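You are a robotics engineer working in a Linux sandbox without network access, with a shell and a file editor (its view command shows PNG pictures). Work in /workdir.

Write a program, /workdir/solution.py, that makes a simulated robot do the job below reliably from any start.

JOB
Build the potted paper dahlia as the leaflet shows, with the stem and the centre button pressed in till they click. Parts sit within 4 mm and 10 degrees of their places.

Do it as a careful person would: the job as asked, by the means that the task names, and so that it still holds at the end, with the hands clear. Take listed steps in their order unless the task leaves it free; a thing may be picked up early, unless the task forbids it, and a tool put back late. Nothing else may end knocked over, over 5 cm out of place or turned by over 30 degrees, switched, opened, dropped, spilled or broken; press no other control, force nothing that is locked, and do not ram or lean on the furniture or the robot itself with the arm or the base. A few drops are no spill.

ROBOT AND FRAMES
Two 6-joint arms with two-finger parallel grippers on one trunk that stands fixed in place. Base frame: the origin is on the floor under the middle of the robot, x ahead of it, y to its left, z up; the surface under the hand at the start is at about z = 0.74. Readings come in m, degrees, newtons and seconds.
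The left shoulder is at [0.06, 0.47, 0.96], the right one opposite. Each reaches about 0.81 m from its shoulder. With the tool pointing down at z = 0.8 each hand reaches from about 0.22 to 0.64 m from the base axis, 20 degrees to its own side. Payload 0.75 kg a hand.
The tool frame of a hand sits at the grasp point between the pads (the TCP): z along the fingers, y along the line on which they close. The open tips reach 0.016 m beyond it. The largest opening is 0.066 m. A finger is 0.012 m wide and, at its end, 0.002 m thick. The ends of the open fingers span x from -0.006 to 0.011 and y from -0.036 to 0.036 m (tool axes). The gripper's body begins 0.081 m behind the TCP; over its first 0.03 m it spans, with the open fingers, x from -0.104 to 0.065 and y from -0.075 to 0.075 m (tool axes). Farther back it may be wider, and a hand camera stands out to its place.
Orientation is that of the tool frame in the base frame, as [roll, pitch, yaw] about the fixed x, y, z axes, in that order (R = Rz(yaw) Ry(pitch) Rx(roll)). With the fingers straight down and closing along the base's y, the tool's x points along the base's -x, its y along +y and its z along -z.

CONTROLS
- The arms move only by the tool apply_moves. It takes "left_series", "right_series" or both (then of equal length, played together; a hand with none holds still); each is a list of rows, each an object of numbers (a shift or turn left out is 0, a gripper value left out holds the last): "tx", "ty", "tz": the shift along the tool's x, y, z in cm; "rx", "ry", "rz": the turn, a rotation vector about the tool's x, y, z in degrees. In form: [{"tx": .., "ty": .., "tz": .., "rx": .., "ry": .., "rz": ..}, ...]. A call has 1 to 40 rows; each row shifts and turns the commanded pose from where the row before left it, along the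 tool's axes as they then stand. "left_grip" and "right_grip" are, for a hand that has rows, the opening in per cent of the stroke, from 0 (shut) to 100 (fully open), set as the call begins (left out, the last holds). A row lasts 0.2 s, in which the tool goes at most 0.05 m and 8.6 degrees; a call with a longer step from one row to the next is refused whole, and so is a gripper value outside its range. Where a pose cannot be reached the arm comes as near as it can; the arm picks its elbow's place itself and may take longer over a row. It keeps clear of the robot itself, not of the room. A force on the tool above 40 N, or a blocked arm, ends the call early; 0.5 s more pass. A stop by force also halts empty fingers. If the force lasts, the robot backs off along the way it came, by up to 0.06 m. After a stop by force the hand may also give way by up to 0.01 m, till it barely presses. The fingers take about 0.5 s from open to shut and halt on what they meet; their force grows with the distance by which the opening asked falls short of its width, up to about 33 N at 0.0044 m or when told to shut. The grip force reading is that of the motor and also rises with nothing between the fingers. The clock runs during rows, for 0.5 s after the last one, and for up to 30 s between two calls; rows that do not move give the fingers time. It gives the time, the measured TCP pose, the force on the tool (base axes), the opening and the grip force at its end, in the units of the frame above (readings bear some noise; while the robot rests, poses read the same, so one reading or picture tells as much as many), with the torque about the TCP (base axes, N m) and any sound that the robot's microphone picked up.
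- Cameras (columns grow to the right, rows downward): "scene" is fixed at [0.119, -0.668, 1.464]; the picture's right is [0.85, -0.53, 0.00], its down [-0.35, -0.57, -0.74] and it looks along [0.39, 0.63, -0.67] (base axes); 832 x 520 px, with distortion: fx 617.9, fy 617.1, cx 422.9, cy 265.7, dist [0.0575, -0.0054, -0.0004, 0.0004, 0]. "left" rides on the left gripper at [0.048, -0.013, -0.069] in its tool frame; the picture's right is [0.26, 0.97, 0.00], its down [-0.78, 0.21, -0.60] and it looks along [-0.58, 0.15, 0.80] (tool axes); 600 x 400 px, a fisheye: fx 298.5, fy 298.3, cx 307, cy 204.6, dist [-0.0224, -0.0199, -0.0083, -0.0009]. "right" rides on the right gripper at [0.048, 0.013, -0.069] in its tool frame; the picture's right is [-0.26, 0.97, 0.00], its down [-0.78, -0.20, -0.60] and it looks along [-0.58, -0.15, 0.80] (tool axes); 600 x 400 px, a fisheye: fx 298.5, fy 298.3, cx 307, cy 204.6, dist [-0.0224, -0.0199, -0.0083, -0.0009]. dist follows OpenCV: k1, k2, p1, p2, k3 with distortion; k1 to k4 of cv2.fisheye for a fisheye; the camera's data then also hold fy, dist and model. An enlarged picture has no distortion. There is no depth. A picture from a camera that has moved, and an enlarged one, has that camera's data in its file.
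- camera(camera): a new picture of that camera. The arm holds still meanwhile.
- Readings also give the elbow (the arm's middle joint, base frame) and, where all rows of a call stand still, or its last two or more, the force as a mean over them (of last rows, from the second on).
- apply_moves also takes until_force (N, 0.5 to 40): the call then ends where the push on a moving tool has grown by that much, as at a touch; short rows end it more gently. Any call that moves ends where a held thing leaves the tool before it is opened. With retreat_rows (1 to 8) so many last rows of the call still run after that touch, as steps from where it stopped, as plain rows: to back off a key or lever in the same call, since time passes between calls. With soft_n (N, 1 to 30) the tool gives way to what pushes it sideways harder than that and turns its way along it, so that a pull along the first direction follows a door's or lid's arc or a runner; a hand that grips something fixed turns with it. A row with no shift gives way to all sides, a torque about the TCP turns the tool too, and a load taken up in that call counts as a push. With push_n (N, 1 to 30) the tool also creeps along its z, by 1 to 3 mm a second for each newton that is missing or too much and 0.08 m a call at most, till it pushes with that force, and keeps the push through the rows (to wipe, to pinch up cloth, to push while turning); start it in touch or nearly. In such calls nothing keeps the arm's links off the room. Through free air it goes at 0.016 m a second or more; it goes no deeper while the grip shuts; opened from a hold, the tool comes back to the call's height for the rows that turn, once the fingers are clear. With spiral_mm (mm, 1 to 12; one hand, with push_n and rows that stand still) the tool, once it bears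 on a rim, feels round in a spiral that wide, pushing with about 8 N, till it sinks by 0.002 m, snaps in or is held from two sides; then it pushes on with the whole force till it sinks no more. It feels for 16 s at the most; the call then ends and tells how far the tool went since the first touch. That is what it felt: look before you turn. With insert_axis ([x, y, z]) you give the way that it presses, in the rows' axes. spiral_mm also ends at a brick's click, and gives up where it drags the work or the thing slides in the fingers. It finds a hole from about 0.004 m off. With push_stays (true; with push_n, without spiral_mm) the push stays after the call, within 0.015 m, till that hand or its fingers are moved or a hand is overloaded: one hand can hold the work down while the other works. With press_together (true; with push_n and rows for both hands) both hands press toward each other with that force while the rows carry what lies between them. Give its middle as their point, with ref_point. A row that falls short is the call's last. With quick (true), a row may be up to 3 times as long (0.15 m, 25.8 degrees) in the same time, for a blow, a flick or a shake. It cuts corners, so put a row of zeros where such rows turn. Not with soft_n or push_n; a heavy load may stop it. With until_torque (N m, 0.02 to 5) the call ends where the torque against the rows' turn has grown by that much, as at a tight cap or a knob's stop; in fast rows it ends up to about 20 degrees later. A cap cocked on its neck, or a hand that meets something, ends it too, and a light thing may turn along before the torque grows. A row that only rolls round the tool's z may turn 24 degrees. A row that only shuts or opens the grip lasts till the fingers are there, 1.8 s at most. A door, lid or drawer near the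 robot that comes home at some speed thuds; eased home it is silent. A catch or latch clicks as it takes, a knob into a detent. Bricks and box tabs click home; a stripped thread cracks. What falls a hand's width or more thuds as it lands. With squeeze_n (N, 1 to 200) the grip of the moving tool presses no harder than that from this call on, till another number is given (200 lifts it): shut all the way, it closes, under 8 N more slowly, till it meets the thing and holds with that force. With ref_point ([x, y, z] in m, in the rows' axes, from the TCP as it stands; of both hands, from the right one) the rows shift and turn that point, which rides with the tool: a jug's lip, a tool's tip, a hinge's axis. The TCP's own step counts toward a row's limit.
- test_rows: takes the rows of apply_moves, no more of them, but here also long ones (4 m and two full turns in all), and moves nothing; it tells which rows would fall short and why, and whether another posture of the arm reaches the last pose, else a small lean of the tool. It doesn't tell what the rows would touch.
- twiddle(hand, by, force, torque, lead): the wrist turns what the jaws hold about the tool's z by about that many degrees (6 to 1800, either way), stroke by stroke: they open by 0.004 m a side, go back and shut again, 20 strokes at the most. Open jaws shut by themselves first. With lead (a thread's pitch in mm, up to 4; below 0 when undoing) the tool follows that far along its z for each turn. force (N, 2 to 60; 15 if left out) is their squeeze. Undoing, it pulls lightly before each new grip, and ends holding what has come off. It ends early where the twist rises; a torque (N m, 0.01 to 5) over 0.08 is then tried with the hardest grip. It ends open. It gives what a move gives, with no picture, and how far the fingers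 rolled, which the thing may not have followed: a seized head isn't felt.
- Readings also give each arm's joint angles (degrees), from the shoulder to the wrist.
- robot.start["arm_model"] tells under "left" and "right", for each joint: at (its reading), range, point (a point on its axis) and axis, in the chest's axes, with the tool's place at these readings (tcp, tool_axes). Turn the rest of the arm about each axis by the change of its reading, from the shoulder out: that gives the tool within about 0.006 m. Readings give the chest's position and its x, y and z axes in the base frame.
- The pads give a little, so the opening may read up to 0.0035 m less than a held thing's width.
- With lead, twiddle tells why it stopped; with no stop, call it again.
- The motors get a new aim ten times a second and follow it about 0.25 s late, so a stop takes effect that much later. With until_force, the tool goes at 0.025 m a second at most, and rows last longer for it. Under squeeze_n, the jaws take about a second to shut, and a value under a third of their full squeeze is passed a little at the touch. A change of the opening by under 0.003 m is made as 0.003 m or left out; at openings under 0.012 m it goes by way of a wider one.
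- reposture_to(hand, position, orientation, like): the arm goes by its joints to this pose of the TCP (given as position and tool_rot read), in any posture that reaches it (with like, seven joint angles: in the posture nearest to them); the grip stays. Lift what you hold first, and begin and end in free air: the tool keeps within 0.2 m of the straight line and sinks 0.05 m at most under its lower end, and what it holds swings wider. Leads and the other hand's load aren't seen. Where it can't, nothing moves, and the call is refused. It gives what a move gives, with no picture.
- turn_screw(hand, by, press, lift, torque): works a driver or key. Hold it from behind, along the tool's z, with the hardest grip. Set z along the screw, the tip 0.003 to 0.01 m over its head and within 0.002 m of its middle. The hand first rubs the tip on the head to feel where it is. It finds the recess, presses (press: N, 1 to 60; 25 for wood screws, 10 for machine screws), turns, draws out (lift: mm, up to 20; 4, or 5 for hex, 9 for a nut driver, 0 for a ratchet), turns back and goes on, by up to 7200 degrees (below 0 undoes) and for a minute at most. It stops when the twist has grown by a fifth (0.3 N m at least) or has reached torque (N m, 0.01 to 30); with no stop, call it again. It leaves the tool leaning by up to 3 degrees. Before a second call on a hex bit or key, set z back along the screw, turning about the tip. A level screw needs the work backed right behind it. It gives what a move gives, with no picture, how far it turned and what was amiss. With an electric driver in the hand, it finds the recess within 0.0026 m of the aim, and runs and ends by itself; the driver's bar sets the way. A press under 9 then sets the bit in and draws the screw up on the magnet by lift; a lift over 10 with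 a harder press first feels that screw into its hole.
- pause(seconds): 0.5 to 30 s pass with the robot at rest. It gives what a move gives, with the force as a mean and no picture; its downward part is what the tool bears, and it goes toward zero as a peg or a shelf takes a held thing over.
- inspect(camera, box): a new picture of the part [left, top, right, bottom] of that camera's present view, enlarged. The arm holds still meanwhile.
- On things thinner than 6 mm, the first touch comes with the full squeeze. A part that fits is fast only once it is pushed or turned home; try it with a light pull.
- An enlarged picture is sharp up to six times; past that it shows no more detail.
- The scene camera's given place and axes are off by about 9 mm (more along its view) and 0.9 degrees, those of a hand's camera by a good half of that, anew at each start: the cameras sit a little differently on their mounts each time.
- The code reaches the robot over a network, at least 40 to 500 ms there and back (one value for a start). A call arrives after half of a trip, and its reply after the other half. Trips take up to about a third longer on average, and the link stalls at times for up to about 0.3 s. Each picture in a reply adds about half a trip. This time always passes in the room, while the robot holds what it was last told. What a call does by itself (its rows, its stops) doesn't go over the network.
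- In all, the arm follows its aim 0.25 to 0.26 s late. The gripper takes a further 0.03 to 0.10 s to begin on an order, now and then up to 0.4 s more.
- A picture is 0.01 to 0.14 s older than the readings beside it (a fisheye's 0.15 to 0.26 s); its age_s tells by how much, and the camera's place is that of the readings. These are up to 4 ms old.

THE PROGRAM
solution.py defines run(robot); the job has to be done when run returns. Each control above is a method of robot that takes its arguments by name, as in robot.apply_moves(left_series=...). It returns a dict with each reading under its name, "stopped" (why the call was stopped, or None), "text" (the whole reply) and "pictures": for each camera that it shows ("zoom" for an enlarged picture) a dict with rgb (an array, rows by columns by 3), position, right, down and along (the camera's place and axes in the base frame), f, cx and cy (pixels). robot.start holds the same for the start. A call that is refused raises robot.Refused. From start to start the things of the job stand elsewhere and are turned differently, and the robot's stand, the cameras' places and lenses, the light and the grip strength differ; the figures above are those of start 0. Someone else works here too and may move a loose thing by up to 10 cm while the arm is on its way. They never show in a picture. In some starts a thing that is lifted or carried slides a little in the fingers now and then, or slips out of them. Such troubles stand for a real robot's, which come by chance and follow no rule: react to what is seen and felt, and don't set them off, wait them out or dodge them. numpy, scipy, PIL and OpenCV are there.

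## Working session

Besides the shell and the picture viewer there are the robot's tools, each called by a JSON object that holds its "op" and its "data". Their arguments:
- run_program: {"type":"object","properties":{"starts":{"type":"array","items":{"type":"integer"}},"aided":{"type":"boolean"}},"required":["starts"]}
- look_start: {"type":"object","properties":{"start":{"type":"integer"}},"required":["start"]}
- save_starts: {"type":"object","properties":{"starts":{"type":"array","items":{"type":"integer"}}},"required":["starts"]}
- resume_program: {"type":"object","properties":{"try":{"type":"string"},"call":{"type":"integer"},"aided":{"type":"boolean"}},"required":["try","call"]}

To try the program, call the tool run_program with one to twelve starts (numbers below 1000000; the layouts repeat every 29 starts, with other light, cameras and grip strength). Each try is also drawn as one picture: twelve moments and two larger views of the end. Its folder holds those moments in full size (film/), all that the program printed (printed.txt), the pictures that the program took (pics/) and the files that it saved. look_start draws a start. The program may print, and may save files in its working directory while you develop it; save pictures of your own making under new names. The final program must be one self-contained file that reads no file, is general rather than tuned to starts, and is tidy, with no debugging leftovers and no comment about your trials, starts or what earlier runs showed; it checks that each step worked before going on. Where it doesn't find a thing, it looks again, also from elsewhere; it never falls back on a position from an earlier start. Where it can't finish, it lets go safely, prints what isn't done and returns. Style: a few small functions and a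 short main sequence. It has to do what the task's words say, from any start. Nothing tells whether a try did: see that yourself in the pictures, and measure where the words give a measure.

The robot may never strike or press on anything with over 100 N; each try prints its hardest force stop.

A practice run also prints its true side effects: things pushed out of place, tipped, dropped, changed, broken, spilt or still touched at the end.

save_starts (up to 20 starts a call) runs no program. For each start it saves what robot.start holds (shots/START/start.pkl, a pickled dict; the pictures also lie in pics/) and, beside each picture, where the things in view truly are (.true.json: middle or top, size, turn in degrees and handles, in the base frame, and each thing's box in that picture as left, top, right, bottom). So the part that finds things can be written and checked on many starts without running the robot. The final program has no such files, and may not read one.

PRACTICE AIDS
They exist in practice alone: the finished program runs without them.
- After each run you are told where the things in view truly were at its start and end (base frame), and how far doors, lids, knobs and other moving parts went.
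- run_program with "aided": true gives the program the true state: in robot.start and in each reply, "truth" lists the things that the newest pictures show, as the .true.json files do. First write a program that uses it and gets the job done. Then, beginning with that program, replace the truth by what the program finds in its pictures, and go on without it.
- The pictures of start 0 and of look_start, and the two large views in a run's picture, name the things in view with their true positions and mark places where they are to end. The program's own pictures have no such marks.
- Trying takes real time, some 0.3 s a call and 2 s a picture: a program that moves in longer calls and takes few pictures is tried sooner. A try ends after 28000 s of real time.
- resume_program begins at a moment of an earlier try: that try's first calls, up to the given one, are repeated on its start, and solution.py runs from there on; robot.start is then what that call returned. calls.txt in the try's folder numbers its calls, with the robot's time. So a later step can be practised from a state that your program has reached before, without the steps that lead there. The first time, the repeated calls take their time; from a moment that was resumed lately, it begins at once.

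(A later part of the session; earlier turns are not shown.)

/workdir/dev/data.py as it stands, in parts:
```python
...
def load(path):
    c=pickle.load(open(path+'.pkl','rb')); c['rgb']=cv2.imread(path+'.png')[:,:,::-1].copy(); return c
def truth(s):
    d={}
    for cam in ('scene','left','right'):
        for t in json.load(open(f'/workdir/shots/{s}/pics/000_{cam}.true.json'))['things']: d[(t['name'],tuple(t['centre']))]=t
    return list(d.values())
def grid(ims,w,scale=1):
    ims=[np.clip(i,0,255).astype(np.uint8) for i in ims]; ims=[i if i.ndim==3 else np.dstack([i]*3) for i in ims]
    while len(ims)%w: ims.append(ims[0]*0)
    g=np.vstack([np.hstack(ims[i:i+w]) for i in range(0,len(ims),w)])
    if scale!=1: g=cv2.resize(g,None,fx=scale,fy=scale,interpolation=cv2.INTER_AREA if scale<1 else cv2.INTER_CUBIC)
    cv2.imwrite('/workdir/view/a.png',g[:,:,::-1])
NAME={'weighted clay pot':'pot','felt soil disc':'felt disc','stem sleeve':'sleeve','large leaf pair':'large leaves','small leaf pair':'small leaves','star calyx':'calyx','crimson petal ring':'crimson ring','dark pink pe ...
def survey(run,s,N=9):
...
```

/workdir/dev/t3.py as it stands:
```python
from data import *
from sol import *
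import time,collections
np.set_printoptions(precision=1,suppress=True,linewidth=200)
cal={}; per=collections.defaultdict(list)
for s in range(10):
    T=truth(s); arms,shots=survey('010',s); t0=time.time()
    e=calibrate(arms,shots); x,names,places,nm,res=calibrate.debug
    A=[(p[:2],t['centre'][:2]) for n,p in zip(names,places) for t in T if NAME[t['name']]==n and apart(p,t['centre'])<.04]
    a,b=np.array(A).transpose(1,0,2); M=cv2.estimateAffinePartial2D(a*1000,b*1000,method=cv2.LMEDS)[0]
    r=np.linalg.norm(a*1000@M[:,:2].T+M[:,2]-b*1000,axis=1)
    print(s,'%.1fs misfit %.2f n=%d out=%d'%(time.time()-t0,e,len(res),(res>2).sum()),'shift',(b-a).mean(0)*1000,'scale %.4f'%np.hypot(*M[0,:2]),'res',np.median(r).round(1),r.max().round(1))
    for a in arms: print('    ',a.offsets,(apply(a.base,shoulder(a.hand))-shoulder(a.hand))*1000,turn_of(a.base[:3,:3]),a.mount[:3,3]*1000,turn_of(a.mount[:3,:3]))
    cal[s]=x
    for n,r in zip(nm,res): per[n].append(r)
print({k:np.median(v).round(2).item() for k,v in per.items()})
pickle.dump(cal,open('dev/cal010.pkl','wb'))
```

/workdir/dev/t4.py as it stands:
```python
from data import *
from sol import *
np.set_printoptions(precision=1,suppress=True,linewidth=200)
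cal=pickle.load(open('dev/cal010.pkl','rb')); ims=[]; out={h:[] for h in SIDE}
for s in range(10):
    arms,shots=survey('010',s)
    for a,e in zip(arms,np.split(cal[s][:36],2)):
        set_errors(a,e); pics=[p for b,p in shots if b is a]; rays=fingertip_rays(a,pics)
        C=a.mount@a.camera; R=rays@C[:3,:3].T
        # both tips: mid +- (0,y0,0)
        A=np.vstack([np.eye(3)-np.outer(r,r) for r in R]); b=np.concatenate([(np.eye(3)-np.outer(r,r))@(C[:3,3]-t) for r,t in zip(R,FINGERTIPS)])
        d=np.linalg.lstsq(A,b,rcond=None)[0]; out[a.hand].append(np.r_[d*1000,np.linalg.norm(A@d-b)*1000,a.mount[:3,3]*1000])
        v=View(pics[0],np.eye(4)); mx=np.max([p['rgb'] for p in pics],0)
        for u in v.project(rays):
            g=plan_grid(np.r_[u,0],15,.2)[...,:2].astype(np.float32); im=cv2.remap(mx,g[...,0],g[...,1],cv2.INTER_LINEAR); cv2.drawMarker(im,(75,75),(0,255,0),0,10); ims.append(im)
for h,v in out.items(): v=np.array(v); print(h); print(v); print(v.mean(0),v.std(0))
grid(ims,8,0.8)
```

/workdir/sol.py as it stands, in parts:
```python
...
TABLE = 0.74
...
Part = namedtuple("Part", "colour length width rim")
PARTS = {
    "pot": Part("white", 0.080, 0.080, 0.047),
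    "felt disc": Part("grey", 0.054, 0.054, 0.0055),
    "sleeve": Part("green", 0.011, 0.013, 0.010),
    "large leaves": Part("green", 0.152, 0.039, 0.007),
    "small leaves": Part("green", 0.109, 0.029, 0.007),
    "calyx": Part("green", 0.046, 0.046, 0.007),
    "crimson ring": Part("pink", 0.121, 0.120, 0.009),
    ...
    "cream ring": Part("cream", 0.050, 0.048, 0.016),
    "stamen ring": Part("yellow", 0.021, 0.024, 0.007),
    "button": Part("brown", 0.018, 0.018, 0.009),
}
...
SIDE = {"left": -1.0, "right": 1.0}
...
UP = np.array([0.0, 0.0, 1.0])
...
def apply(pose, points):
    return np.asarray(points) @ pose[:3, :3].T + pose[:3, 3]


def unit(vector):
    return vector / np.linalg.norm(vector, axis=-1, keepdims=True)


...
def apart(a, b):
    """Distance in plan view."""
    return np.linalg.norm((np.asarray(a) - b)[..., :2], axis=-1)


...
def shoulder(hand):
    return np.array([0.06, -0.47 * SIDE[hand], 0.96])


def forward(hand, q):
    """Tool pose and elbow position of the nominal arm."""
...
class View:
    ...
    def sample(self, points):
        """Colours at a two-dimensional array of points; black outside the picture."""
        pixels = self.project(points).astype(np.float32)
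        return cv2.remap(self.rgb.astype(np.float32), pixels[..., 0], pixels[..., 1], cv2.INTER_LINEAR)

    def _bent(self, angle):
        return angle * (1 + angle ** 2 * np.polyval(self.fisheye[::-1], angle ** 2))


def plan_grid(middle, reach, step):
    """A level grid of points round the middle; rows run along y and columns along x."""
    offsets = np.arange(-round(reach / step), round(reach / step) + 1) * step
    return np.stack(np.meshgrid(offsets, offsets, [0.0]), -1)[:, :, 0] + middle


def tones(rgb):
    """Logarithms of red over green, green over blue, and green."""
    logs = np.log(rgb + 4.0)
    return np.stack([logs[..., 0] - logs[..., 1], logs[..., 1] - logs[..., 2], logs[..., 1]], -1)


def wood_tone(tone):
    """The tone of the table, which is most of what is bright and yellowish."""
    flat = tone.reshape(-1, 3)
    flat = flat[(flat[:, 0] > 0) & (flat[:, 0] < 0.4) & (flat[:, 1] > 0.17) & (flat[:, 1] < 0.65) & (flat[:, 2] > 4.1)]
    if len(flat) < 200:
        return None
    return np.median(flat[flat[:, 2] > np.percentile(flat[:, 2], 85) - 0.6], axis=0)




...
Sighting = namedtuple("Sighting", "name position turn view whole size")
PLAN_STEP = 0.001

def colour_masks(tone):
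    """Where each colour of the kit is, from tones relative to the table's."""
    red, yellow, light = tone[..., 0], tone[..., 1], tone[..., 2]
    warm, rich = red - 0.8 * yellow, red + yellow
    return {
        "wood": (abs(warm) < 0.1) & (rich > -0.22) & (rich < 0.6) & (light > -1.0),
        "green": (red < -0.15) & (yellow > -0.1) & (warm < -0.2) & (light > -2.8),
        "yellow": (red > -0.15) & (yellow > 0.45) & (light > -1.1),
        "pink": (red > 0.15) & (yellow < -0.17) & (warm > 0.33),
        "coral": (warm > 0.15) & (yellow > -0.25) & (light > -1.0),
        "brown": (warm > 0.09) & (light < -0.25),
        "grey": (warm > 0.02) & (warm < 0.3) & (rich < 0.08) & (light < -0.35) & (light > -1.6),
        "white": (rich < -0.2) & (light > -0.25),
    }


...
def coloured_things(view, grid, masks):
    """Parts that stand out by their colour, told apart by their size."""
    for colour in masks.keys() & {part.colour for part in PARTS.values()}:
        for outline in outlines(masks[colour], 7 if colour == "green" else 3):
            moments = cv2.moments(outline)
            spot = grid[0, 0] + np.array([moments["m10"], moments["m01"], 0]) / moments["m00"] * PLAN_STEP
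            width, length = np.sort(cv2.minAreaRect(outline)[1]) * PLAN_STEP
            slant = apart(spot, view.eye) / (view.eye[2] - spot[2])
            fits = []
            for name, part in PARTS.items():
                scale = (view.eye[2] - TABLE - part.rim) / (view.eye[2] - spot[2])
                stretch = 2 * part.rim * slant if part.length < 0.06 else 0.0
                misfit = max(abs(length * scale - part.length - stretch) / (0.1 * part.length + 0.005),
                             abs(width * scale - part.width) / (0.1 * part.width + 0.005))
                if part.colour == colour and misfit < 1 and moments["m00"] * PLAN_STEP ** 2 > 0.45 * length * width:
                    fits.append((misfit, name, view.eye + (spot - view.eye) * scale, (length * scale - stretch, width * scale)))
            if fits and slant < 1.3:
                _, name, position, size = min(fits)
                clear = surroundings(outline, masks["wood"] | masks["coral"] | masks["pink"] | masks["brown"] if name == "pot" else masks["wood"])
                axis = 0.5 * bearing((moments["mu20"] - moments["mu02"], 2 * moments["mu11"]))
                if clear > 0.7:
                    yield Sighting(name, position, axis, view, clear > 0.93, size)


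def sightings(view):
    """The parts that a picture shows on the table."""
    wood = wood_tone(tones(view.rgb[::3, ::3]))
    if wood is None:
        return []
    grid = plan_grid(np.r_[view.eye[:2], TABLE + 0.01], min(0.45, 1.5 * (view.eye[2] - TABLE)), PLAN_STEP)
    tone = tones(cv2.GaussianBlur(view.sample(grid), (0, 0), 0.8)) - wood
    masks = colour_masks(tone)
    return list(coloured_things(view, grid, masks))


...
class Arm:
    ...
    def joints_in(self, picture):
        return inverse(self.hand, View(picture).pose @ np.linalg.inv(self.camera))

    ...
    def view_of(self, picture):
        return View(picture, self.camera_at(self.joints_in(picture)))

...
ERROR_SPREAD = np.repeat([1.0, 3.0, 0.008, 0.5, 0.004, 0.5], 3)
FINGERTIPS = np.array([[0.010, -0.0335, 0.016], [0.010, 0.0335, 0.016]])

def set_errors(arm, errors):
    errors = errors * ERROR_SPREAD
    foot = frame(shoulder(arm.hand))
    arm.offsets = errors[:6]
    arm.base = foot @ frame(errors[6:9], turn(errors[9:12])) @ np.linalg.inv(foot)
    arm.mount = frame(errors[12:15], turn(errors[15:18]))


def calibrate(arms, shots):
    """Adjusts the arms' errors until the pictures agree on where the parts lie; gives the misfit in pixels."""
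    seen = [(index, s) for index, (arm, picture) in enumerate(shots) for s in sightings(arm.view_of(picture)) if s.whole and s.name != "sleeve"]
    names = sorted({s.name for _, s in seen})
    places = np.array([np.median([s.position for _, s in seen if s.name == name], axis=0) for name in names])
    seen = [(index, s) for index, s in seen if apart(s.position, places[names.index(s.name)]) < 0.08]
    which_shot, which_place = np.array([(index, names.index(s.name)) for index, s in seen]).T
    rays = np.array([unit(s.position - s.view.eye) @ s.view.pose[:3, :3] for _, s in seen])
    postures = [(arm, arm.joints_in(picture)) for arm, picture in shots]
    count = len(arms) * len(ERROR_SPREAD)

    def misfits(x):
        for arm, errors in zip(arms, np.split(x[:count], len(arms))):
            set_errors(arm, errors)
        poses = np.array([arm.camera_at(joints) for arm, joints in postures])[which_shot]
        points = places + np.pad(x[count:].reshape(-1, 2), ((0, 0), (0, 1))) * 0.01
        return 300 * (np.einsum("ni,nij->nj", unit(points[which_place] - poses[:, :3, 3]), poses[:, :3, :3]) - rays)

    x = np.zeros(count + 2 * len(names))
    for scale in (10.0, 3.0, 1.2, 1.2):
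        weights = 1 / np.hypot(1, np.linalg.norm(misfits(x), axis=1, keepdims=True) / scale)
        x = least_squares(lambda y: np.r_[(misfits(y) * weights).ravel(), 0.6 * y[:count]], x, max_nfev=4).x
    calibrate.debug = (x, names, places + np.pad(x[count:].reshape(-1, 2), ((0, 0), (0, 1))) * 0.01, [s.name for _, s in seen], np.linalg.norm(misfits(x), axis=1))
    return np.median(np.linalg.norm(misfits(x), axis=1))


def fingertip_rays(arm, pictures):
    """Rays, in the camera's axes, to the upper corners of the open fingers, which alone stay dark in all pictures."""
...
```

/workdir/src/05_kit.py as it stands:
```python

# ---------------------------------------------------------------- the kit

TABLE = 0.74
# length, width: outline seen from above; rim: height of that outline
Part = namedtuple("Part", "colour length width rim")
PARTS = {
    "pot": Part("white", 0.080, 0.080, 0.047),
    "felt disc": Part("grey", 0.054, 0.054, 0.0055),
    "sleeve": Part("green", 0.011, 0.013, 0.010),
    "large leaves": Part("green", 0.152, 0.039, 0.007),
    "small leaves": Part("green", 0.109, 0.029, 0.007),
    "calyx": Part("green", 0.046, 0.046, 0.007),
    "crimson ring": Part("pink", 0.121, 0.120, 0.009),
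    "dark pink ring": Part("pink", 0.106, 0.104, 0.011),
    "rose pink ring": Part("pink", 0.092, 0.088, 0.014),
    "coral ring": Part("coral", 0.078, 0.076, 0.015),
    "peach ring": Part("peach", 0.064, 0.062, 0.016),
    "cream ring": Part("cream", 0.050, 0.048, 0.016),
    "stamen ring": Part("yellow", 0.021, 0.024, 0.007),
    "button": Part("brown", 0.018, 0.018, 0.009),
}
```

View /workdir/view/a.png

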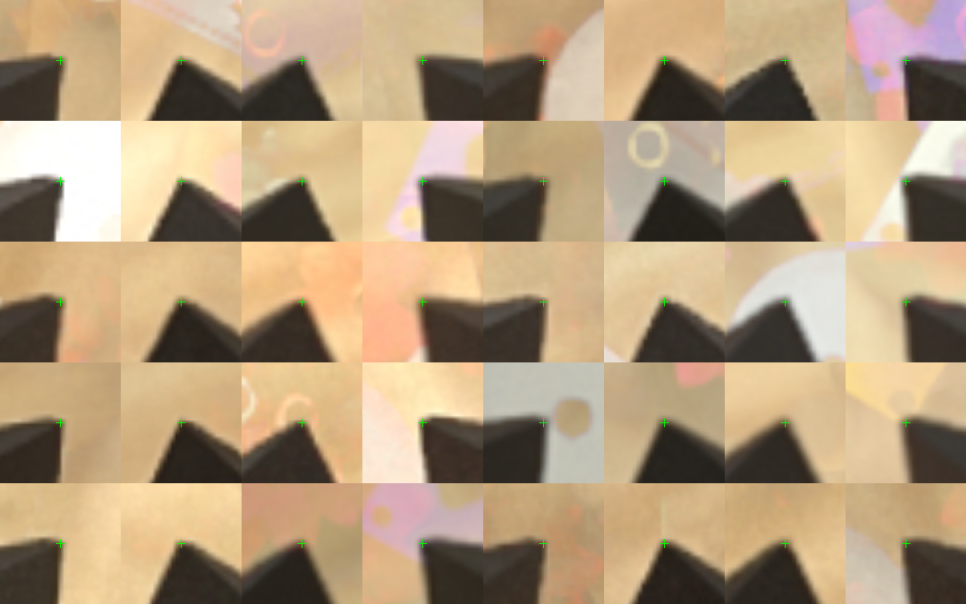

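```bash
cd /workdir && python - <<'E'
p='src/50_calibrate.py'; s=open(p).read()
s=s.replace('[[0.010, -0.0335, 0.016], [0.010, 0.0335, 0.016]]','[[0.008, -0.0335, 0.016], [0.008, 0.0335, 0.016]]')
s=s.replace('''    count = len(arms) * len(ERROR_SPREAD)
''','''    tip_rays = [fingertip_rays(arm, [picture for owner, picture in shots if owner is arm]) for arm in arms]
    count = len(arms) * len(ERROR_SPREAD)
''')
s=s.replace('''        return 300 * (np.einsum("ni,nij->nj", unit(points[which_place] - poses[:, :3, 3]), poses[:, :3, :3]) - rays)
''','''        parts = np.einsum("ni,nij->nj", unit(points[which_place] - poses[:, :3, 3]), poses[:, :3, :3]) - rays
        tips = [unit(apply(np.linalg.inv(arm.mount @ arm.camera), FINGERTIPS)) - tip for arm, tip in zip(arms, tip_rays)]
        return 300 * np.vstack([parts, *tips])
''')
open(p,'w').write(s)
E
cat src/*.py > sol.py; python dev/t3.py | grep -v '^   '; python dev/t4.py | grep '\] \['
cat > dev/t5.py <<'E'
from data import *
from sol import *
cal=pickle.load(open('dev/cal010.pkl','rb')); ims=[]
for s in range(10):
    arms,shots=survey('010',s)
    for a,e in zip(arms,np.split(cal[s][:36],2)): set_errors(a,e)
    V=[a.view_of(p) for a,p in shots]; S=[g for v in V for g in sightings(v)]
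    T=truth(s); P={n:np.median([g.position for g in S if g.name==n],0) for n in ('button','coral ring')}
    sh=P['coral ring']-[t['centre'] for t in T if 'coral' in t['name']][0]; sh[2]=0
    for n in ('cream','peach'): P[n]=[t['centre'] for t in T if n in t['name']][0]+sh
    for n in ('cream','peach','button'):
        L=[v.sample(plan_grid(np.r_[P[n][:2],.75],.045 if n!='button' else .0225,.001 if n!='button' else .0005)) for v in V if apart(v.eye,P[n])<.4]
        L=[l for l in L if (l[...,1]>60).mean()>.8][:6]; ims+=L+[ims[0]*0 if ims else L[0]*0]*(6-len(L))
grid(ims,18,1.1)
E
python dev/t5.py
```

```text
0 5.6s misfit 0.23 n=58 out=0 shift [-3.   1.5] scale 0.9976 res 0.6 2.8
1 5.7s misfit 0.45 n=72 out=0 shift [-7.5 -2.5] scale 0.9994 res 0.7 2.3
2 4.7s misfit 0.35 n=60 out=0 shift [ 5.5 -8.9] scale 0.9948 res 0.7 1.9
3 5.6s misfit 0.31 n=55 out=0 shift [-1.6  0.9] scale 0.9986 res 0.8 2.4
4 5.8s misfit 0.36 n=66 out=0 shift [-8.2 -1.7] scale 0.9961 res 0.7 2.4
5 5.6s misfit 0.29 n=69 out=0 shift [-1.9  0.7] scale 1.0014 res 0.8 2.5
6 5.5s misfit 0.41 n=77 out=0 shift [-0.8 -3.7] scale 0.9984 res 0.7 1.9
7 5.4s misfit 0.27 n=69 out=1 shift [-8.4 -1.4] scale 1.0017 res 0.9 2.3
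8 5.5s misfit 0.34 n=68 out=0 shift [2.  0.6] scale 0.9992 res 0.5 1.8
9 4.1s misfit 0.27 n=62 out=0 shift [-5.2  3.1] scale 1.0020 res 0.6 1.8
{'coral ring': 0.24, 'crimson ring': 0.35, 'stamen ring': 0.37, 'calyx': 0.23, 'dark pink ring': 0.23, 'button': 0.46, 'felt disc': 0.36, 'small leaves': 0.34, 'large leaves': 0.38, 'rose pink ring': 0.35, 'pot': 0.63}
[-0.   0.   0.   0.1  0.3  0.3 -2. ] [0.1 0.  0.1 0.1 3.2 3.1 4.2]
[-0.  -0.   0.1  0.  -0.1 -0.  -2.5] [0.  0.  0.1 0.  4.9 2.6 5.7]
```

View /workdir/view/a.png

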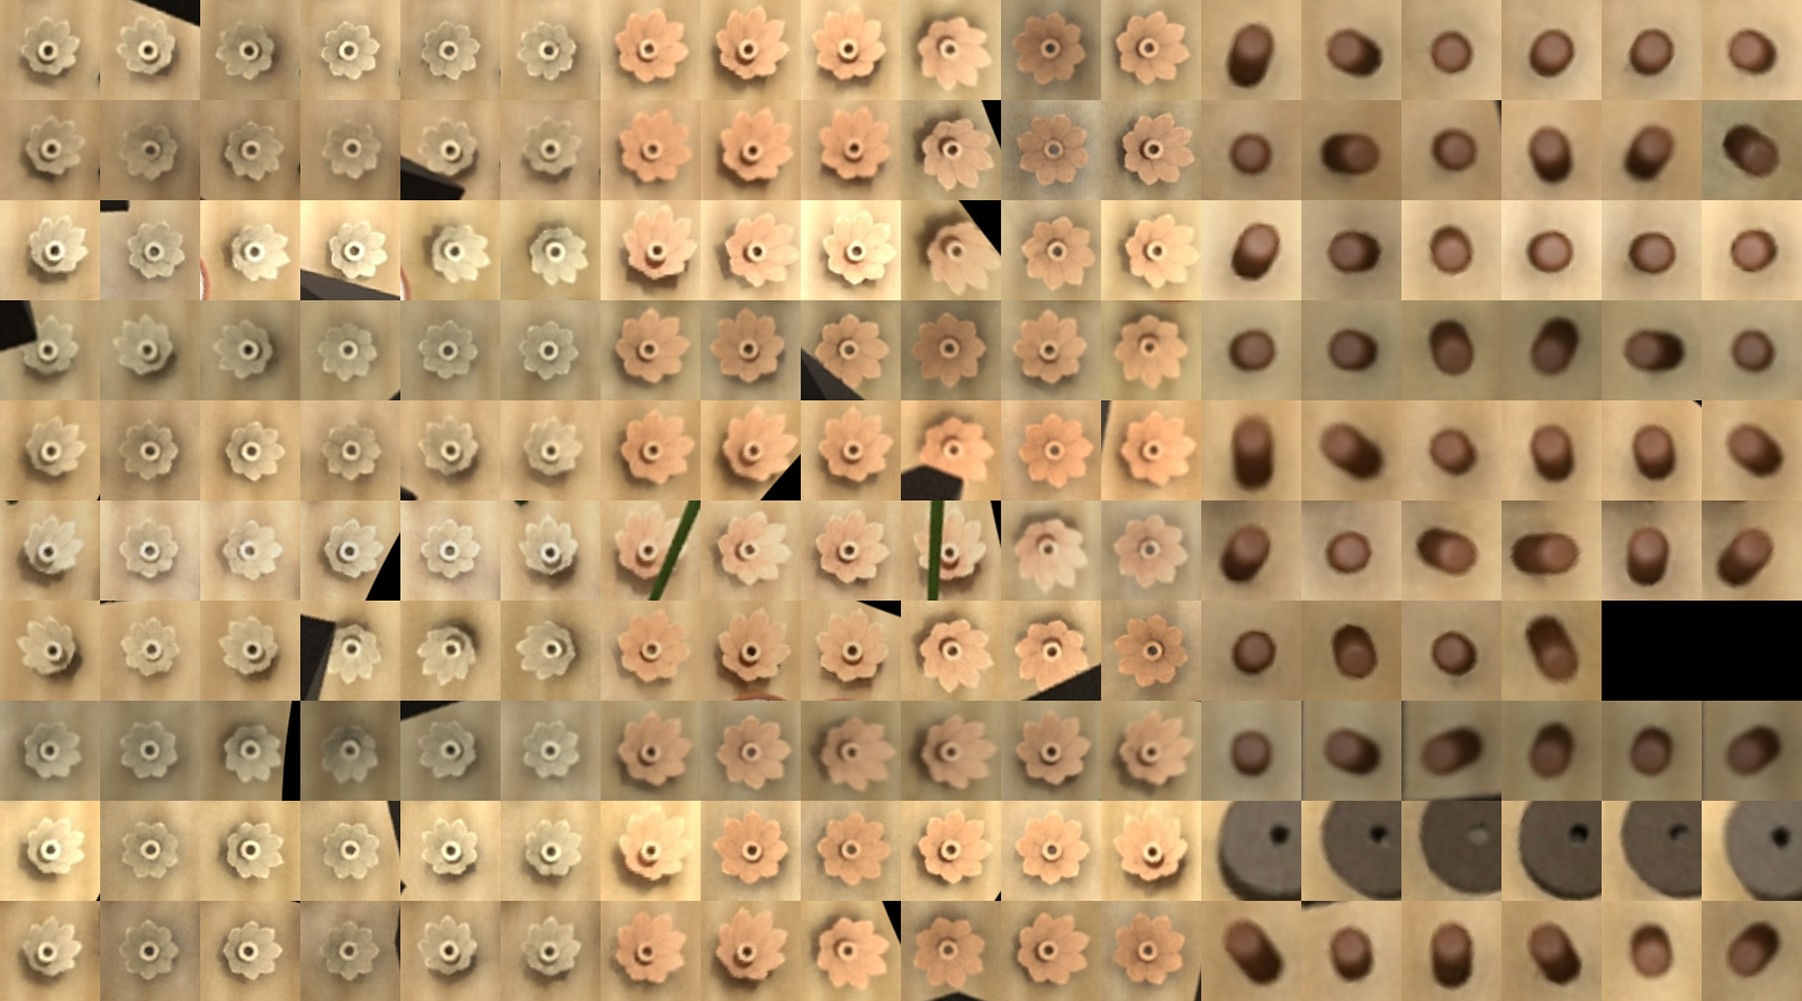

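```bash
cd /workdir && python - <<'E'
p='src/30_find.py'; s=open(p).read()
s=s.replace('''"brown": (warm > 0.09) & (light < -0.25),''','''"brown": (warm > 0.08) & (rich > 0.04) & (light < -0.2),''')
s=s.replace('''def sightings(view):''','''def pale_rings(view, grid, tone, masks):
    """The peach and cream rings are nearly the table's colour, so they are found by their bright hubs."""
    radius = apart(plan_grid(np.zeros(3), 0.046, PLAN_STEP), 0)
    bore, hub, foot = (((radius >= low) & (radius < high)).astype(np.float32) for low, high in ((0, 0.003), (0.005, 0.0075), (0.009, 0.012)))
    light, half = np.ascontiguousarray(tone[..., 2]), len(radius) // 2
    bore, hub, foot = (cv2.filter2D(light, -1, band[half - 12:half + 13, half - 12:half + 13] / band.sum()) for band in (bore, hub, foot))
    score = np.minimum(0.5 * (hub - bore), hub - foot + 0.02)
    peaks = (score > 0.05) & (score == cv2.dilate(score, np.ones((21, 21)))) & (hub > -0.5)
    for row, column in np.argwhere(peaks[half:-half, half:-half]):
        window = np.s_[row:row + len(radius), column:column + len(radius)]
        petals, table = (radius > 0.012) & (radius < 0.019), (radius > 0.038) & (radius < 0.046) & masks["wood"][window]
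        if table.sum() > 1500 and np.percentile(light[window][petals], 10) > -1.0:
            red, yellow, _ = np.median(tone[window][petals], axis=0) - np.median(tone[window][table], axis=0)
            warm, rich = red - 0.8 * yellow, red + yellow
            name = "peach ring" if 0.045 < warm < 0.19 and rich > -0.05 else "cream ring" if abs(warm) < 0.04 and rich < -0.015 else None
            if name:
                yield Sighting(name, grid[row + half, column + half], 0.0, view, False, (warm, rich))


def sightings(view):''')
s=s.replace('return list(coloured_things(view, grid, masks))','return [*coloured_things(view, grid, masks), *pale_rings(view, grid, tone, masks)]')
open(p,'w').write(s)
p='src/05_kit.py'; s=open(p).read()
s=s.replace('Part("brown", 0.018, 0.018, 0.009)','Part("brown", 0.015, 0.016, 0.009)')
open(p,'w').write(s)
E
cat src/*.py > sol.py; cat > dev/t2.py <<'E'
from data import *
from sol import *
import time,collections
np.set_printoptions(precision=1,suppress=True,linewidth=200)
cal=pickle.load(open('dev/cal010.pkl','rb'))
st=collections.defaultdict(list); bad=[]; cnt=collections.defaultdict(lambda:np.zeros(10,int))
t0=time.time()
for s in range(10):
    T=truth(s); arms,shots=survey('010',s)
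    for a,e in zip(arms,np.split(cal[s][:36],2)): set_errors(a,e)
    S=[(i,g) for i,(a,p) in enumerate(shots) for g in sightings(a.view_of(p))]
    B=np.array([g.position for i,g in S if g.name=='button']); b=B[np.argmax((apart(B[:,None],B[None])<.01).sum(1))]
    for i,g in S:
        d=min([apart(g.position,t['centre']) for t in T if NAME[t['name']]==g.name]+[apart(g.position,b) if g.name=='button' else 9])
        if d<0.02: st[g.name].append((*np.array(g.size)*1000,g.whole)); cnt[g.name][s]+=1
        else: bad.append((s,i,g.name,(g.position[:2]*1000).round().tolist(),(np.array(g.size)*1000).round().tolist(),bool(g.whole),min((round(float(apart(g.position,t['centre']))*1000),t['name'][:9]) for t in T)))
print(time.time()-t0)
for k,v in st.items(): v=np.array(v); print('%-15s'%k,cnt[k],np.median(v,0)[:2],v.std(0)[:2],v.min(0)[:2],v.max(0)[:2],v[:,2].mean().round(2))
print(len(bad)); [print(b) for b in bad[:30]]
E
python dev/t2.py
```

```text
64.81416392326355
sleeve          [33 35 40 33 38 37 36 30 43 37] [ 9.4 13. ] [1.6 0.7] [ 5.1 11. ] [13.3 15. ] 0.95
coral ring      [7 5 4 4 6 4 9 3 4 5] [78.9 76.1] [1.2 2.7] [75.1 63.8] [80.4 78.1] 0.84
stamen ring     [13 14 11 11 11 13 15  9 12  8] [20.3 25.2] [1.3 1.1] [16.4 17.5] [24.1 26.4] 0.93
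crimson ring    [6 6 7 4 8 7 9 4 7 6] [119.5 119. ] [0.9 2.1] [117.2 106.9] [122.7 120. ] 0.81
cream ring      [12  9  9 12 10 13 12  8  8 11] [  -2.1 -105.6] [14.5 40.7] [ -32.7 -194. ] [ 27.6 -25.8] 0.0
large leaves    [6 8 8 4 8 8 7 4 7 7] [152.3  39.4] [3.3 0.7] [138.5  37.8] [155.3  41.5] 0.81
calyx           [ 9  8  4  5 10  5 11  7  4 12] [41.2 46.1] [3.3 1.4] [36.6 37.1] [47.9 47.4] 0.89
pot             [11 12  7  9  9  9 13  9 12 12] [80.6 80.1] [0.6 2. ] [79.2 69.2] [81.8 81.2] 0.4
small leaves    [ 6  7  9 12  9  7  6 13  8  6] [108.8  29.4] [2.6 0.7] [93.6 28.2] [111.2  31.9] 0.83
felt disc       [ 8 15 13  7  9 15 11 15 14 10] [51.  53.7] [3.3 1.3] [43.6 50.3] [58.7 61.8] 0.93
button          [5 3 6 5 6 5 2 3 6 9] [11.4 16. ] [2.  0.8] [ 8.8 14. ] [16.5 17.1] 0.98
dark pink ring  [ 4  8  8 10  4  8  4  8  8  7] [106.4 105.2] [1.2 4.2] [105.2  89.6] [110.5 107. ] 0.68
peach ring      [ 8  9  9  8  9  9  9  9 12  8] [113.  110.2] [16.3 51.1] [45.5  7.8] [135.7 237.2] 0.0
rose pink ring  [ 7  7  7  8  8  9  7 14 10  7] [92.4 88.5] [1.2 2.3] [88.4 76.9] [95.2 90.7] 0.73
58
(0, 1, 'cream ring', [308.0, 100.0], [-25.0, -26.0], False, (24, 'star caly'))
(0, 2, 'cream ring', [307.0, 107.0], [-26.0, -18.0], False, (25, 'star caly'))
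(0, 3, 'cream ring', [545.0, -196.0], [-16.0, -32.0], False, (6, 'stem slee'))
(0, 5, 'cream ring', [307.0, 95.0], [-13.0, -44.0], False, (23, 'star caly'))
(0, 6, 'cream ring', [305.0, 107.0], [-34.0, -25.0], False, (23, 'star caly'))
(0, 8, 'cream ring', [466.0, 13.0], [-19.0, -22.0], False, (9, 'stem slee'))
(1, 2, 'cream ring', [343.0, -99.0], [-22.0, -24.0], False, (7, 'stem slee'))
(1, 10, 'cream ring', [588.0, -633.0], [18.0, -46.0], False, (389, 'dark pink'))
(1, 10, 'cream ring', [342.0, -109.0], [-16.0, -27.0], False, (5, 'stem slee'))
(1, 12, 'cream ring', [506.0, 157.0], [-15.0, -17.0], False, (10, 'stem slee'))
(1, 13, 'cream ring', [477.0, 156.0], [-15.0, -19.0], False, (21, 'stem slee'))
(1, 13, 'cream ring', [508.0, 160.0], [-25.0, -33.0], False, (11, 'stem slee'))
(1, 17, 'cream ring', [342.0, -109.0], [-14.0, -29.0], False, (5, 'stem slee'))
(2, 1, 'cream ring', [610.0, 74.0], [-11.0, -78.0], False, (23, 'cream pet'))
(2, 1, 'cream ring', [298.0, 167.0], [-18.0, -34.0], False, (5, 'stem slee'))
(2, 2, 'rose pink ring', [613.0, -166.0], [106.0, 85.0], False, (13, 'dark pink'))
(2, 6, 'cream ring', [298.0, 173.0], [-5.0, -43.0], False, (11, 'stem slee'))
(2, 11, 'calyx', [426.0, 188.0], [38.0, 48.0], False, (49, 'large lea'))
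(2, 12, 'dark pink ring', [335.0, 325.0], [118.0, 103.0], False, (10, 'crimson p'))
(2, 12, 'cream ring', [599.0, 63.0], [-0.0, -105.0], False, (21, 'cream pet'))
(2, 15, 'large leaves', [452.0, 190.0], [135.0, 39.0], False, (23, 'large lea'))
(2, 16, 'cream ring', [595.0, 87.0], [13.0, -48.0], False, (42, 'cream pet'))
(3, 0, 'cream ring', [246.0, 247.0], [-21.0, -28.0], False, (22, 'star caly'))
(3, 3, 'cream ring', [522.0, 49.0], [-0.0, -15.0], False, (10, 'stamen ri'))
(3, 5, 'calyx', [533.0, 274.0], [44.0, 41.0], False, (45, 'large lea'))
(3, 5, 'cream ring', [258.0, 217.0], [-28.0, -24.0], False, (25, 'star caly'))
(3, 10, 'cream ring', [526.0, -278.0], [35.0, -156.0], False, (164, 'dark pink'))
(3, 15, 'cream ring', [529.0, 57.0], [-6.0, -15.0], False, (9, 'stamen ri'))
(4, 0, 'cream ring', [308.0, 104.0], [-29.0, -20.0], False, (28, 'star caly'))
(4, 2, 'cream ring', [338.0, -113.0], [-27.0, -28.0], False, (11, 'stem slee'))
```

```bash
cd /workdir && cat > dev/t6.py <<'E'
from data import *
from sol import *
np.set_printoptions(precision=2,suppress=True,linewidth=200)
D=[]
for s in range(10):
    arms,shots=survey('010',s)
    for k,((a,p),(b,pp)) in enumerate(zip(shots[1:],shots)):
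        if a is not b: continue
        q=a.joints_in(p); aim=p['extra']['aim']; d=aim-pp['extra']['aim']; T=forward(a.hand,q)[0]
        D.append((s,SIDE[a.hand],k%9,apart(T[:3,3]-T[:3,2]*.1,shoulder(a.hand)),*d,*(q-aim)))
D=np.array(D)
for k in range(8):
    m=D[:,2]==k; print(k,'reach %.2f'%D[m,3].mean(),np.sign(D[m,4:10].mean(0)).astype(int),D[m,10:].mean(0),D[m,10:].std(0))
for s in range(10): print(s,[D[(D[:,0]==s)&(D[:,1]==h)&(D[:,2]==k),10:][0] for h,k in ((-1,2),(-1,5),(1,2))])
E
python dev/t6.py
```

```text
0 reach 0.39 [-1  1 -1 -1 -1 -1] [ 0.07  0.09  0.95  0.35  0.37 -0.01] [0.35 0.29 0.46 0.43 0.35 0.61]
1 reach 0.56 [ 1  1 -1  1  1  1] [ 0.1   0.39  0.86  0.1  -0.1  -0.14] [0.17 0.72 1.39 0.14 0.67 0.3 ]
2 reach 0.49 [ 1 -1  1 -1 -1 -1] [0.03 1.81 0.02 0.28 0.3  0.08] [0.2  0.29 0.52 0.25 0.35 0.27]
3 reach 0.41 [-1 -1  1  1  1  1] [ 0.16  1.53  0.1  -0.05 -0.21 -0.15] [0.16 0.37 0.46 0.2  0.22 0.2 ]
4 reach 0.38 [-1 -1  1  1 -1  1] [ 0.08  1.36  0.09 -0.13  0.22 -0.25] [0.17 0.19 0.26 0.17 0.22 0.3 ]
5 reach 0.50 [-1  1 -1  1  1 -1] [-0.11  0.13  1.32 -0.32 -0.28  0.02] [0.21 0.29 0.52 0.14 0.31 0.28]
6 reach 0.48 [-1 -1  1 -1 -1  1] [-0.09  1.77  0.15  0.08  0.18 -0.25] [0.23 0.28 0.42 0.23 0.29 0.32]
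7 reach 0.32 [-1 -1  1  1  1 -1] [ 0.13  1.13  0.04 -0.42 -0.17  0.2 ] [0.27 0.22 0.29 0.14 0.32 0.24]
0 [array([ 0.18,  2.23, -0.82,  0.32,  0.62,  0.17]), array([-0.12,  0.31,  0.99, -0.32, -0.23,  0.33]), array([ 0.2 ,  1.98, -0.  , -0.27,  0.37,  0.71])]
1 [array([-0.13,  1.44,  0.94, -0.03, -0.45, -0.03]), array([-0.41, -0.35,  2.41, -0.11, -0.9 , -0.57]), array([-0.29,  2.2 , -0.53,  0.54,  0.22, -0.23])]
2 [array([-0.07,  1.4 ,  0.62,  0.47,  0.12, -0.02]), array([-0.29,  0.17,  1.37, -0.48, -0.13, -0.06]), array([ 0.03,  2.08, -0.04,  0.5 ,  0.05, -0.14])]
3 [array([-0.07,  1.54,  0.34,  0.19,  0.53, -0.09]), array([ 0.03,  0.21,  0.72, -0.37,  0.09, -0.07]), array([ 0.22,  1.97, -0.44,  0.21,  0.84,  0.15])]
4 [array([-0.36,  1.4 ,  0.5 ,  0.43,  0.09, -0.05]), array([-0.24,  0.22,  1.02, -0.23,  0.06, -0.15]), array([-0.15,  1.5 ,  0.44,  0.44,  0.19, -0.11])]
5 [array([ 0.02,  2.16, -0.83,  0.54,  0.73, -0.05]), array([ 0.01,  0.09,  1.3 , -0.46, -0.28,  0.52]), array([ 0.09,  1.73, -0.22,  0.23,  0.41, -0.13])]
6 [array([ 0.36,  1.64,  0.6 , -0.22,  0.11,  0.63]), array([ 0.05, -0.23,  1.69, -0.5 , -0.61,  0.26]), array([-0.09,  1.53,  0.45,  0.09, -0.08,  0.2 ])]
7 [array([-0.1 ,  2.06,  0.3 ,  0.4 , -0.18,  0.4 ]), array([-0.05,  0.13,  1.46, -0.25, -0.29,  0.09]), array([0.37, 1.54, 0.5 , 0.05, 0.25, 0.34])]
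8 [array([ 0.23,  1.98, -0.66,  0.34,  0.88, -0.06]), array([-0.  ,  0.01,  1.41, -0.58, -0.15,  0.3 ]), array([-0.11,  1.79,  0.04,  0.57,  0.08, -0.29])]
9 [array([ 0.21,  2.29, -0.64,  0.11,  0.65,  0.18]), array([ 0.16,  0.33,  0.85, -0.43, -0.29,  0.45]), array([ 0.04,  1.79, -0.19,  0.62,  0.65, -0.08])]
```

```bash
cd /workdir && grep -i gap runs/004_start0/printed.txt | cut -c1-200 | head; python - <<'E'
import sys; sys.path.insert(0,'dev')
from data import *
ims=[load('runs/004_start0/'+n)['rgb'] for n in ('g_a','g_b','g_c','h_g28_z')]
grid([cv2.resize(i,(450,450)) for i in ims],4)
E
```

```text
park t 1.6 err mm [ 0.3  1.7 -4.1] dq [-0.1   1.04 -0.08  0.    0.25  0.1 ] F [-0.1, 3.1, 2.4] gap 0.0659
rep t 5.6 err mm [-0.2 -0.3 -8.8] dq [ 0.16  1.16  0.13 -0.24  0.21  0.49] F [2.7, -3.9, 0.2] gap 0.0659
left_finger_gap: 0.0659
right_finger_gap: 0.0659
grip50 t 8.1 err mm [-0.3 -0.3 -8.8] dq [0.07 1.12 0.18 0.02 0.1  0.14] F [3.0, -3.9, 0.7] gap 0.033
grip28 t 9.9 err mm [-0.6  0.1 -8.4] dq [ 0.09  0.96  0.29 -0.05  0.06  0.2 ] F [2.5, -3.5, 1.1] gap 0.0179
grip0 t 11.9 err mm [-1.5  0.  -8.6] dq [ 0.07  0.91  0.3   0.38  0.16 -0.14] F [2.1, -2.0, -1.0] gap 0.0
j0 2 t 13.7 err mm [ 0.7  1.8 -8.1] dq [-0.31  0.89  0.25  0.25  0.17 -0.12] F [1.9, -3.4, 0.9] gap 0.0
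j0 0 t 14.6 err mm [-0.7 -0.1 -8. ] dq [-0.04  0.89  0.27  0.39 -0.03 -0.34] F [1.6, -2.8, 0.6] gap 0.0
j0 -2 t 15.4 err mm [-1.5  0.2 -8.4] dq [ 0.15  0.91  0.26  0.09  0.32 -0.04] F [2.5, -2.0, 0.2] gap 0.0
```

View /workdir/view/a.png

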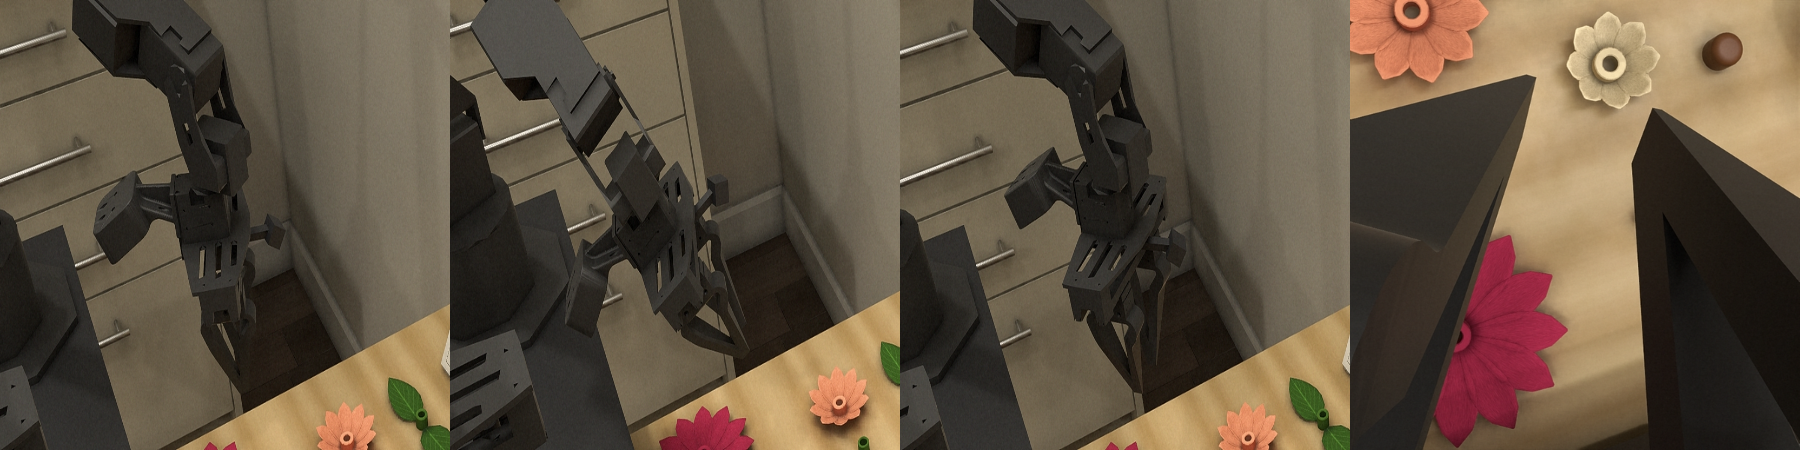

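```bash
cd /workdir && python - <<'E'
p='src/20_view.py'; s=open(p).read()
s=s.replace('''    def _bent(self''','''    def tone_at(self, points, blur=0.8):
        """Tones relative to the table's at a two-dimensional array of points."""
        return tones(cv2.GaussianBlur(self.sample(points), (0, 0), blur)) - wood_tone(tones(self.rgb[::3, ::3]))

    def _bent(self''')
s=s.replace('''    if len(flat) < 200:
        return None
''','''    if len(flat) < 200:
        return np.array([0.18, 0.34, 5.15])
''')
open(p,'w').write(s)
p='src/30_find.py'; s=open(p).read()
s=s.replace('''    wood = wood_tone(tones(view.rgb[::3, ::3]))
    if wood is None:
        return []
''','')
s=s.replace('tone = tones(cv2.GaussianBlur(view.sample(grid), (0, 0), 0.8)) - wood','tone = view.tone_at(grid)')
s=s.replace('''stretch = 2 * part.rim * slant''','''stretch = 1.5 * part.rim * slant''')
s=s.replace('''masks["wood"] | masks["coral"] | masks["pink"] | masks["brown"] if name''','''~masks["white"] if name''')
s=s.replace('''        if table.sum() > 1500 and np.percentile(light[window][petals], 10) > -1.0:''','''        foreign = (masks["green"] | masks["yellow"])[window][radius < 0.019].any() or np.percentile(light[window][petals], 10) < -1.0
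        if table.sum() > 1500 and not foreign:''')
s=s.replace('rich < -0.015 else None','rich < -0.03 else None')
s+='''

def gather(seen):
    """The things that sightings agree on, best seen first, as (name, position, turn, votes)."""
    seen, things = sorted(seen, key=lambda s: not s.whole), []
    while seen:
        groups = [[s for s in seen if s.name == seed.name and apart(s.position, seed.position) < 0.011] for seed in seen]
        group = max(groups, key=lambda g: sum(1 + s.whole for s in g))
        best = [s for s in group if s.whole == group[0].whole]
        things.append(Thing(group[0].name, np.median([s.position for s in best], axis=0), best[0].turn, sum(1 + s.whole for s in group)))
        seen = [s for s in seen if apart(s.position, things[-1].position) > 0.5 * PARTS[things[-1].name].width + 0.006]
    return things


def votes_for(colour, views, grid):
    """How many of the views show that colour at each point of the grid."""
    return sum(colour_masks(view.tone_at(grid, 0.3))[colour].astype(np.float32) for view in views)


def find_upright_stem(views, middle, reach, heights):
    """Points of the stem at these heights, where views from different places all show green; None if there is none."""
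    grid = plan_grid(np.r_[middle[:2], 0], reach, 0.002)
    votes = np.array([votes_for("green", views, grid + height * UP) for height in heights])
    score = cv2.GaussianBlur(np.min([cv2.dilate(v, np.ones((3, 3))) for v in votes], axis=0), (0, 0), 1.5)
    near = apart(grid, grid.reshape(-1, 3)[score.argmax()]) < 0.011
    weights = [np.maximum(v[near] - 0.6 * v[near].max(), 0) for v in votes]
    if score.max() < 1.7:
        return None
    return np.array([w @ grid[near] / w.sum() + height * UP for w, height in zip(weights, heights)])


def leaflet_columns(views):
    """The leaflet as upright columns (x, y, radius, top): the space that looks white and is never seen through."""
    grid = plan_grid(np.array([0.65, 0.05, 0.0]), 0.42, 0.014)
    tops = np.zeros(grid.shape[:2])
    for height in np.arange(TABLE + 0.01, 1.0, 0.03):
        white = votes_for("white", views, grid + height * UP)
        solid = (white >= 3) & (votes_for("wood", views, grid + height * UP) <= 0.2 * white)
        tops[cv2.morphologyEx(solid.astype(np.uint8), cv2.MORPH_OPEN, np.ones((7, 2))) > 0] = height + 0.02
    return np.c_[grid[tops > 0][:, :2], np.full((tops > 0).sum(), 0.01), tops[tops > 0]]
'''
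s=s.replace('PLAN_STEP = 0.001','Thing = namedtuple("Thing", "name position turn votes")\nPLAN_STEP = 0.001')
open(p,'w').write(s)
p='src/05_kit.py'; s=open(p).read()
s=s.replace('Part("green", 0.011, 0.013, 0.010)','Part("green", 0.012, 0.013, 0.010)').replace('0.046, 0.046, 0.007','0.044, 0.046, 0.007').replace('0.021, 0.024, 0.007','0.022, 0.025, 0.007')
open(p,'w').write(s)
E
cat src/*.py > sol.py; cat > dev/t7.py <<'E'
from data import *
from sol import *
import time
np.set_printoptions(precision=1,suppress=True,linewidth=200)
cal=pickle.load(open('dev/cal010.pkl','rb')); ims=[]
for s in range(10):
    T=truth(s); arms,shots=survey('010',s); t0=time.time()
    for a,e in zip(arms,np.split(cal[s][:36],2)): set_errors(a,e)
    V=[a.view_of(p) for a,p in shots]; th=gather([g for v in V for g in sightings(v)]); t1=time.time()
    pot=[t for t in th if t.name=='pot'][0]; sh=pot.position-T[0]['centre']; sh[2]=0
    def d(t): return min([apart(t.position-sh,x['centre']) for x in T if NAME[x['name']]==t.name]+[9 if t.name!='button' else 0])
    good=[t for t in th if d(t)<.008]
    st=find_upright_stem(V,np.array([.5,.05]),.4,[.81,.86,.91,.95]); t2=time.time(); C=leaflet_columns(V)
    print(s,len(good),'minvotes',min((t.votes,t.name) for t in good),'bad',[(t.name,t.votes) for t in th if d(t)>=.008],'stem',((st-sh-[x['centre'] for x in T if 'flower' in x['name']][0])[:,:2]*1000).ravel(),len(C),np.array([t1-t0,t2-t1,time.time()-t2]))
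    im=np.zeros((400,400,3),np.uint8); px=lambda p:(int(200-p[1]*400),int(420-p[0]*400))
    for c in C: cv2.circle(im,px(c),2,(int((c[3]-.74)*700+60),)*3,-1)
    for t in th: cv2.circle(im,px(t.position),int(PARTS[t.name].length*200),(0,255,0),1)
    cv2.circle(im,px(st[0]),3,(255,0,0),-1); ims.append(im)
grid(ims,5,.8)
E
python dev/t7.py
```

```text
0 16 minvotes (np.int64(7), 'dark pink ring') bad [] stem [ 0.3 -2.7  0.9 -2.3  1.1 -1.1  1.   1.5] 860 [7.3 2.5 1. ]
1 16 minvotes (7, 'peach ring') bad [('pot', np.int64(2)), ('cream ring', 1)] stem [-2.2 -1.4 -1.7 -0.3 -0.6  0.3  0.  -0.8] 869 [6.6 2.2 0.9]
2 16 minvotes (np.int64(8), 'coral ring') bad [('calyx', np.int64(1))] stem [-3.4  4.1 -2.4  4.1 -1.8  4.4 -1.1  4.9] 386 [6.7 2.  0.9]
3 16 minvotes (np.int64(7), 'coral ring') bad [('calyx', np.int64(1)), ('cream ring', 1)] stem [-0.8 -0.1  0.4  0.4  1.7  1.3  1.8  1.3] 977 [6.  2.1 0.7]
4 16 minvotes (np.int64(8), 'dark pink ring') bad [('pot', np.int64(2))] stem [-1.8 -1.3 -1.3 -0.3 -0.   0.3  0.7  0.2] 992 [5.6 2.1 1. ]
5 16 minvotes (np.int64(8), 'coral ring') bad [('pot', np.int64(2))] stem [-1.5 -2.6 -1.  -1.8 -0.8 -1.1 -0.4  0.6] 903 [5.9 2.2 0.9]
6 16 minvotes (np.int64(6), 'button') bad [] stem [-1.8  0.6 -0.9  0.5 -0.1  0.9  0.7  1.1] 590 [6.9 2.5 0.9]
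7 16 minvotes (np.int64(5), 'coral ring') bad [('cream ring', 1)] stem [-1.8  0.2  0.2  0.6  1.4  1.5  1.9  1.7] 891 [6.1 1.6 0.6]
8 16 minvotes (np.int64(5), 'coral ring') bad [] stem [-0.3 -0.2 -0.5 -1.1  0.4 -0.3  1.4 -0.8] 445 [5.2 2.  0.9]
9 16 minvotes (6, 'peach ring') bad [] stem [-1.3 -2.   0.5 -1.6  1.3 -1.1  2.1 -0.5] 968 [5.7 1.7 0.8]
```

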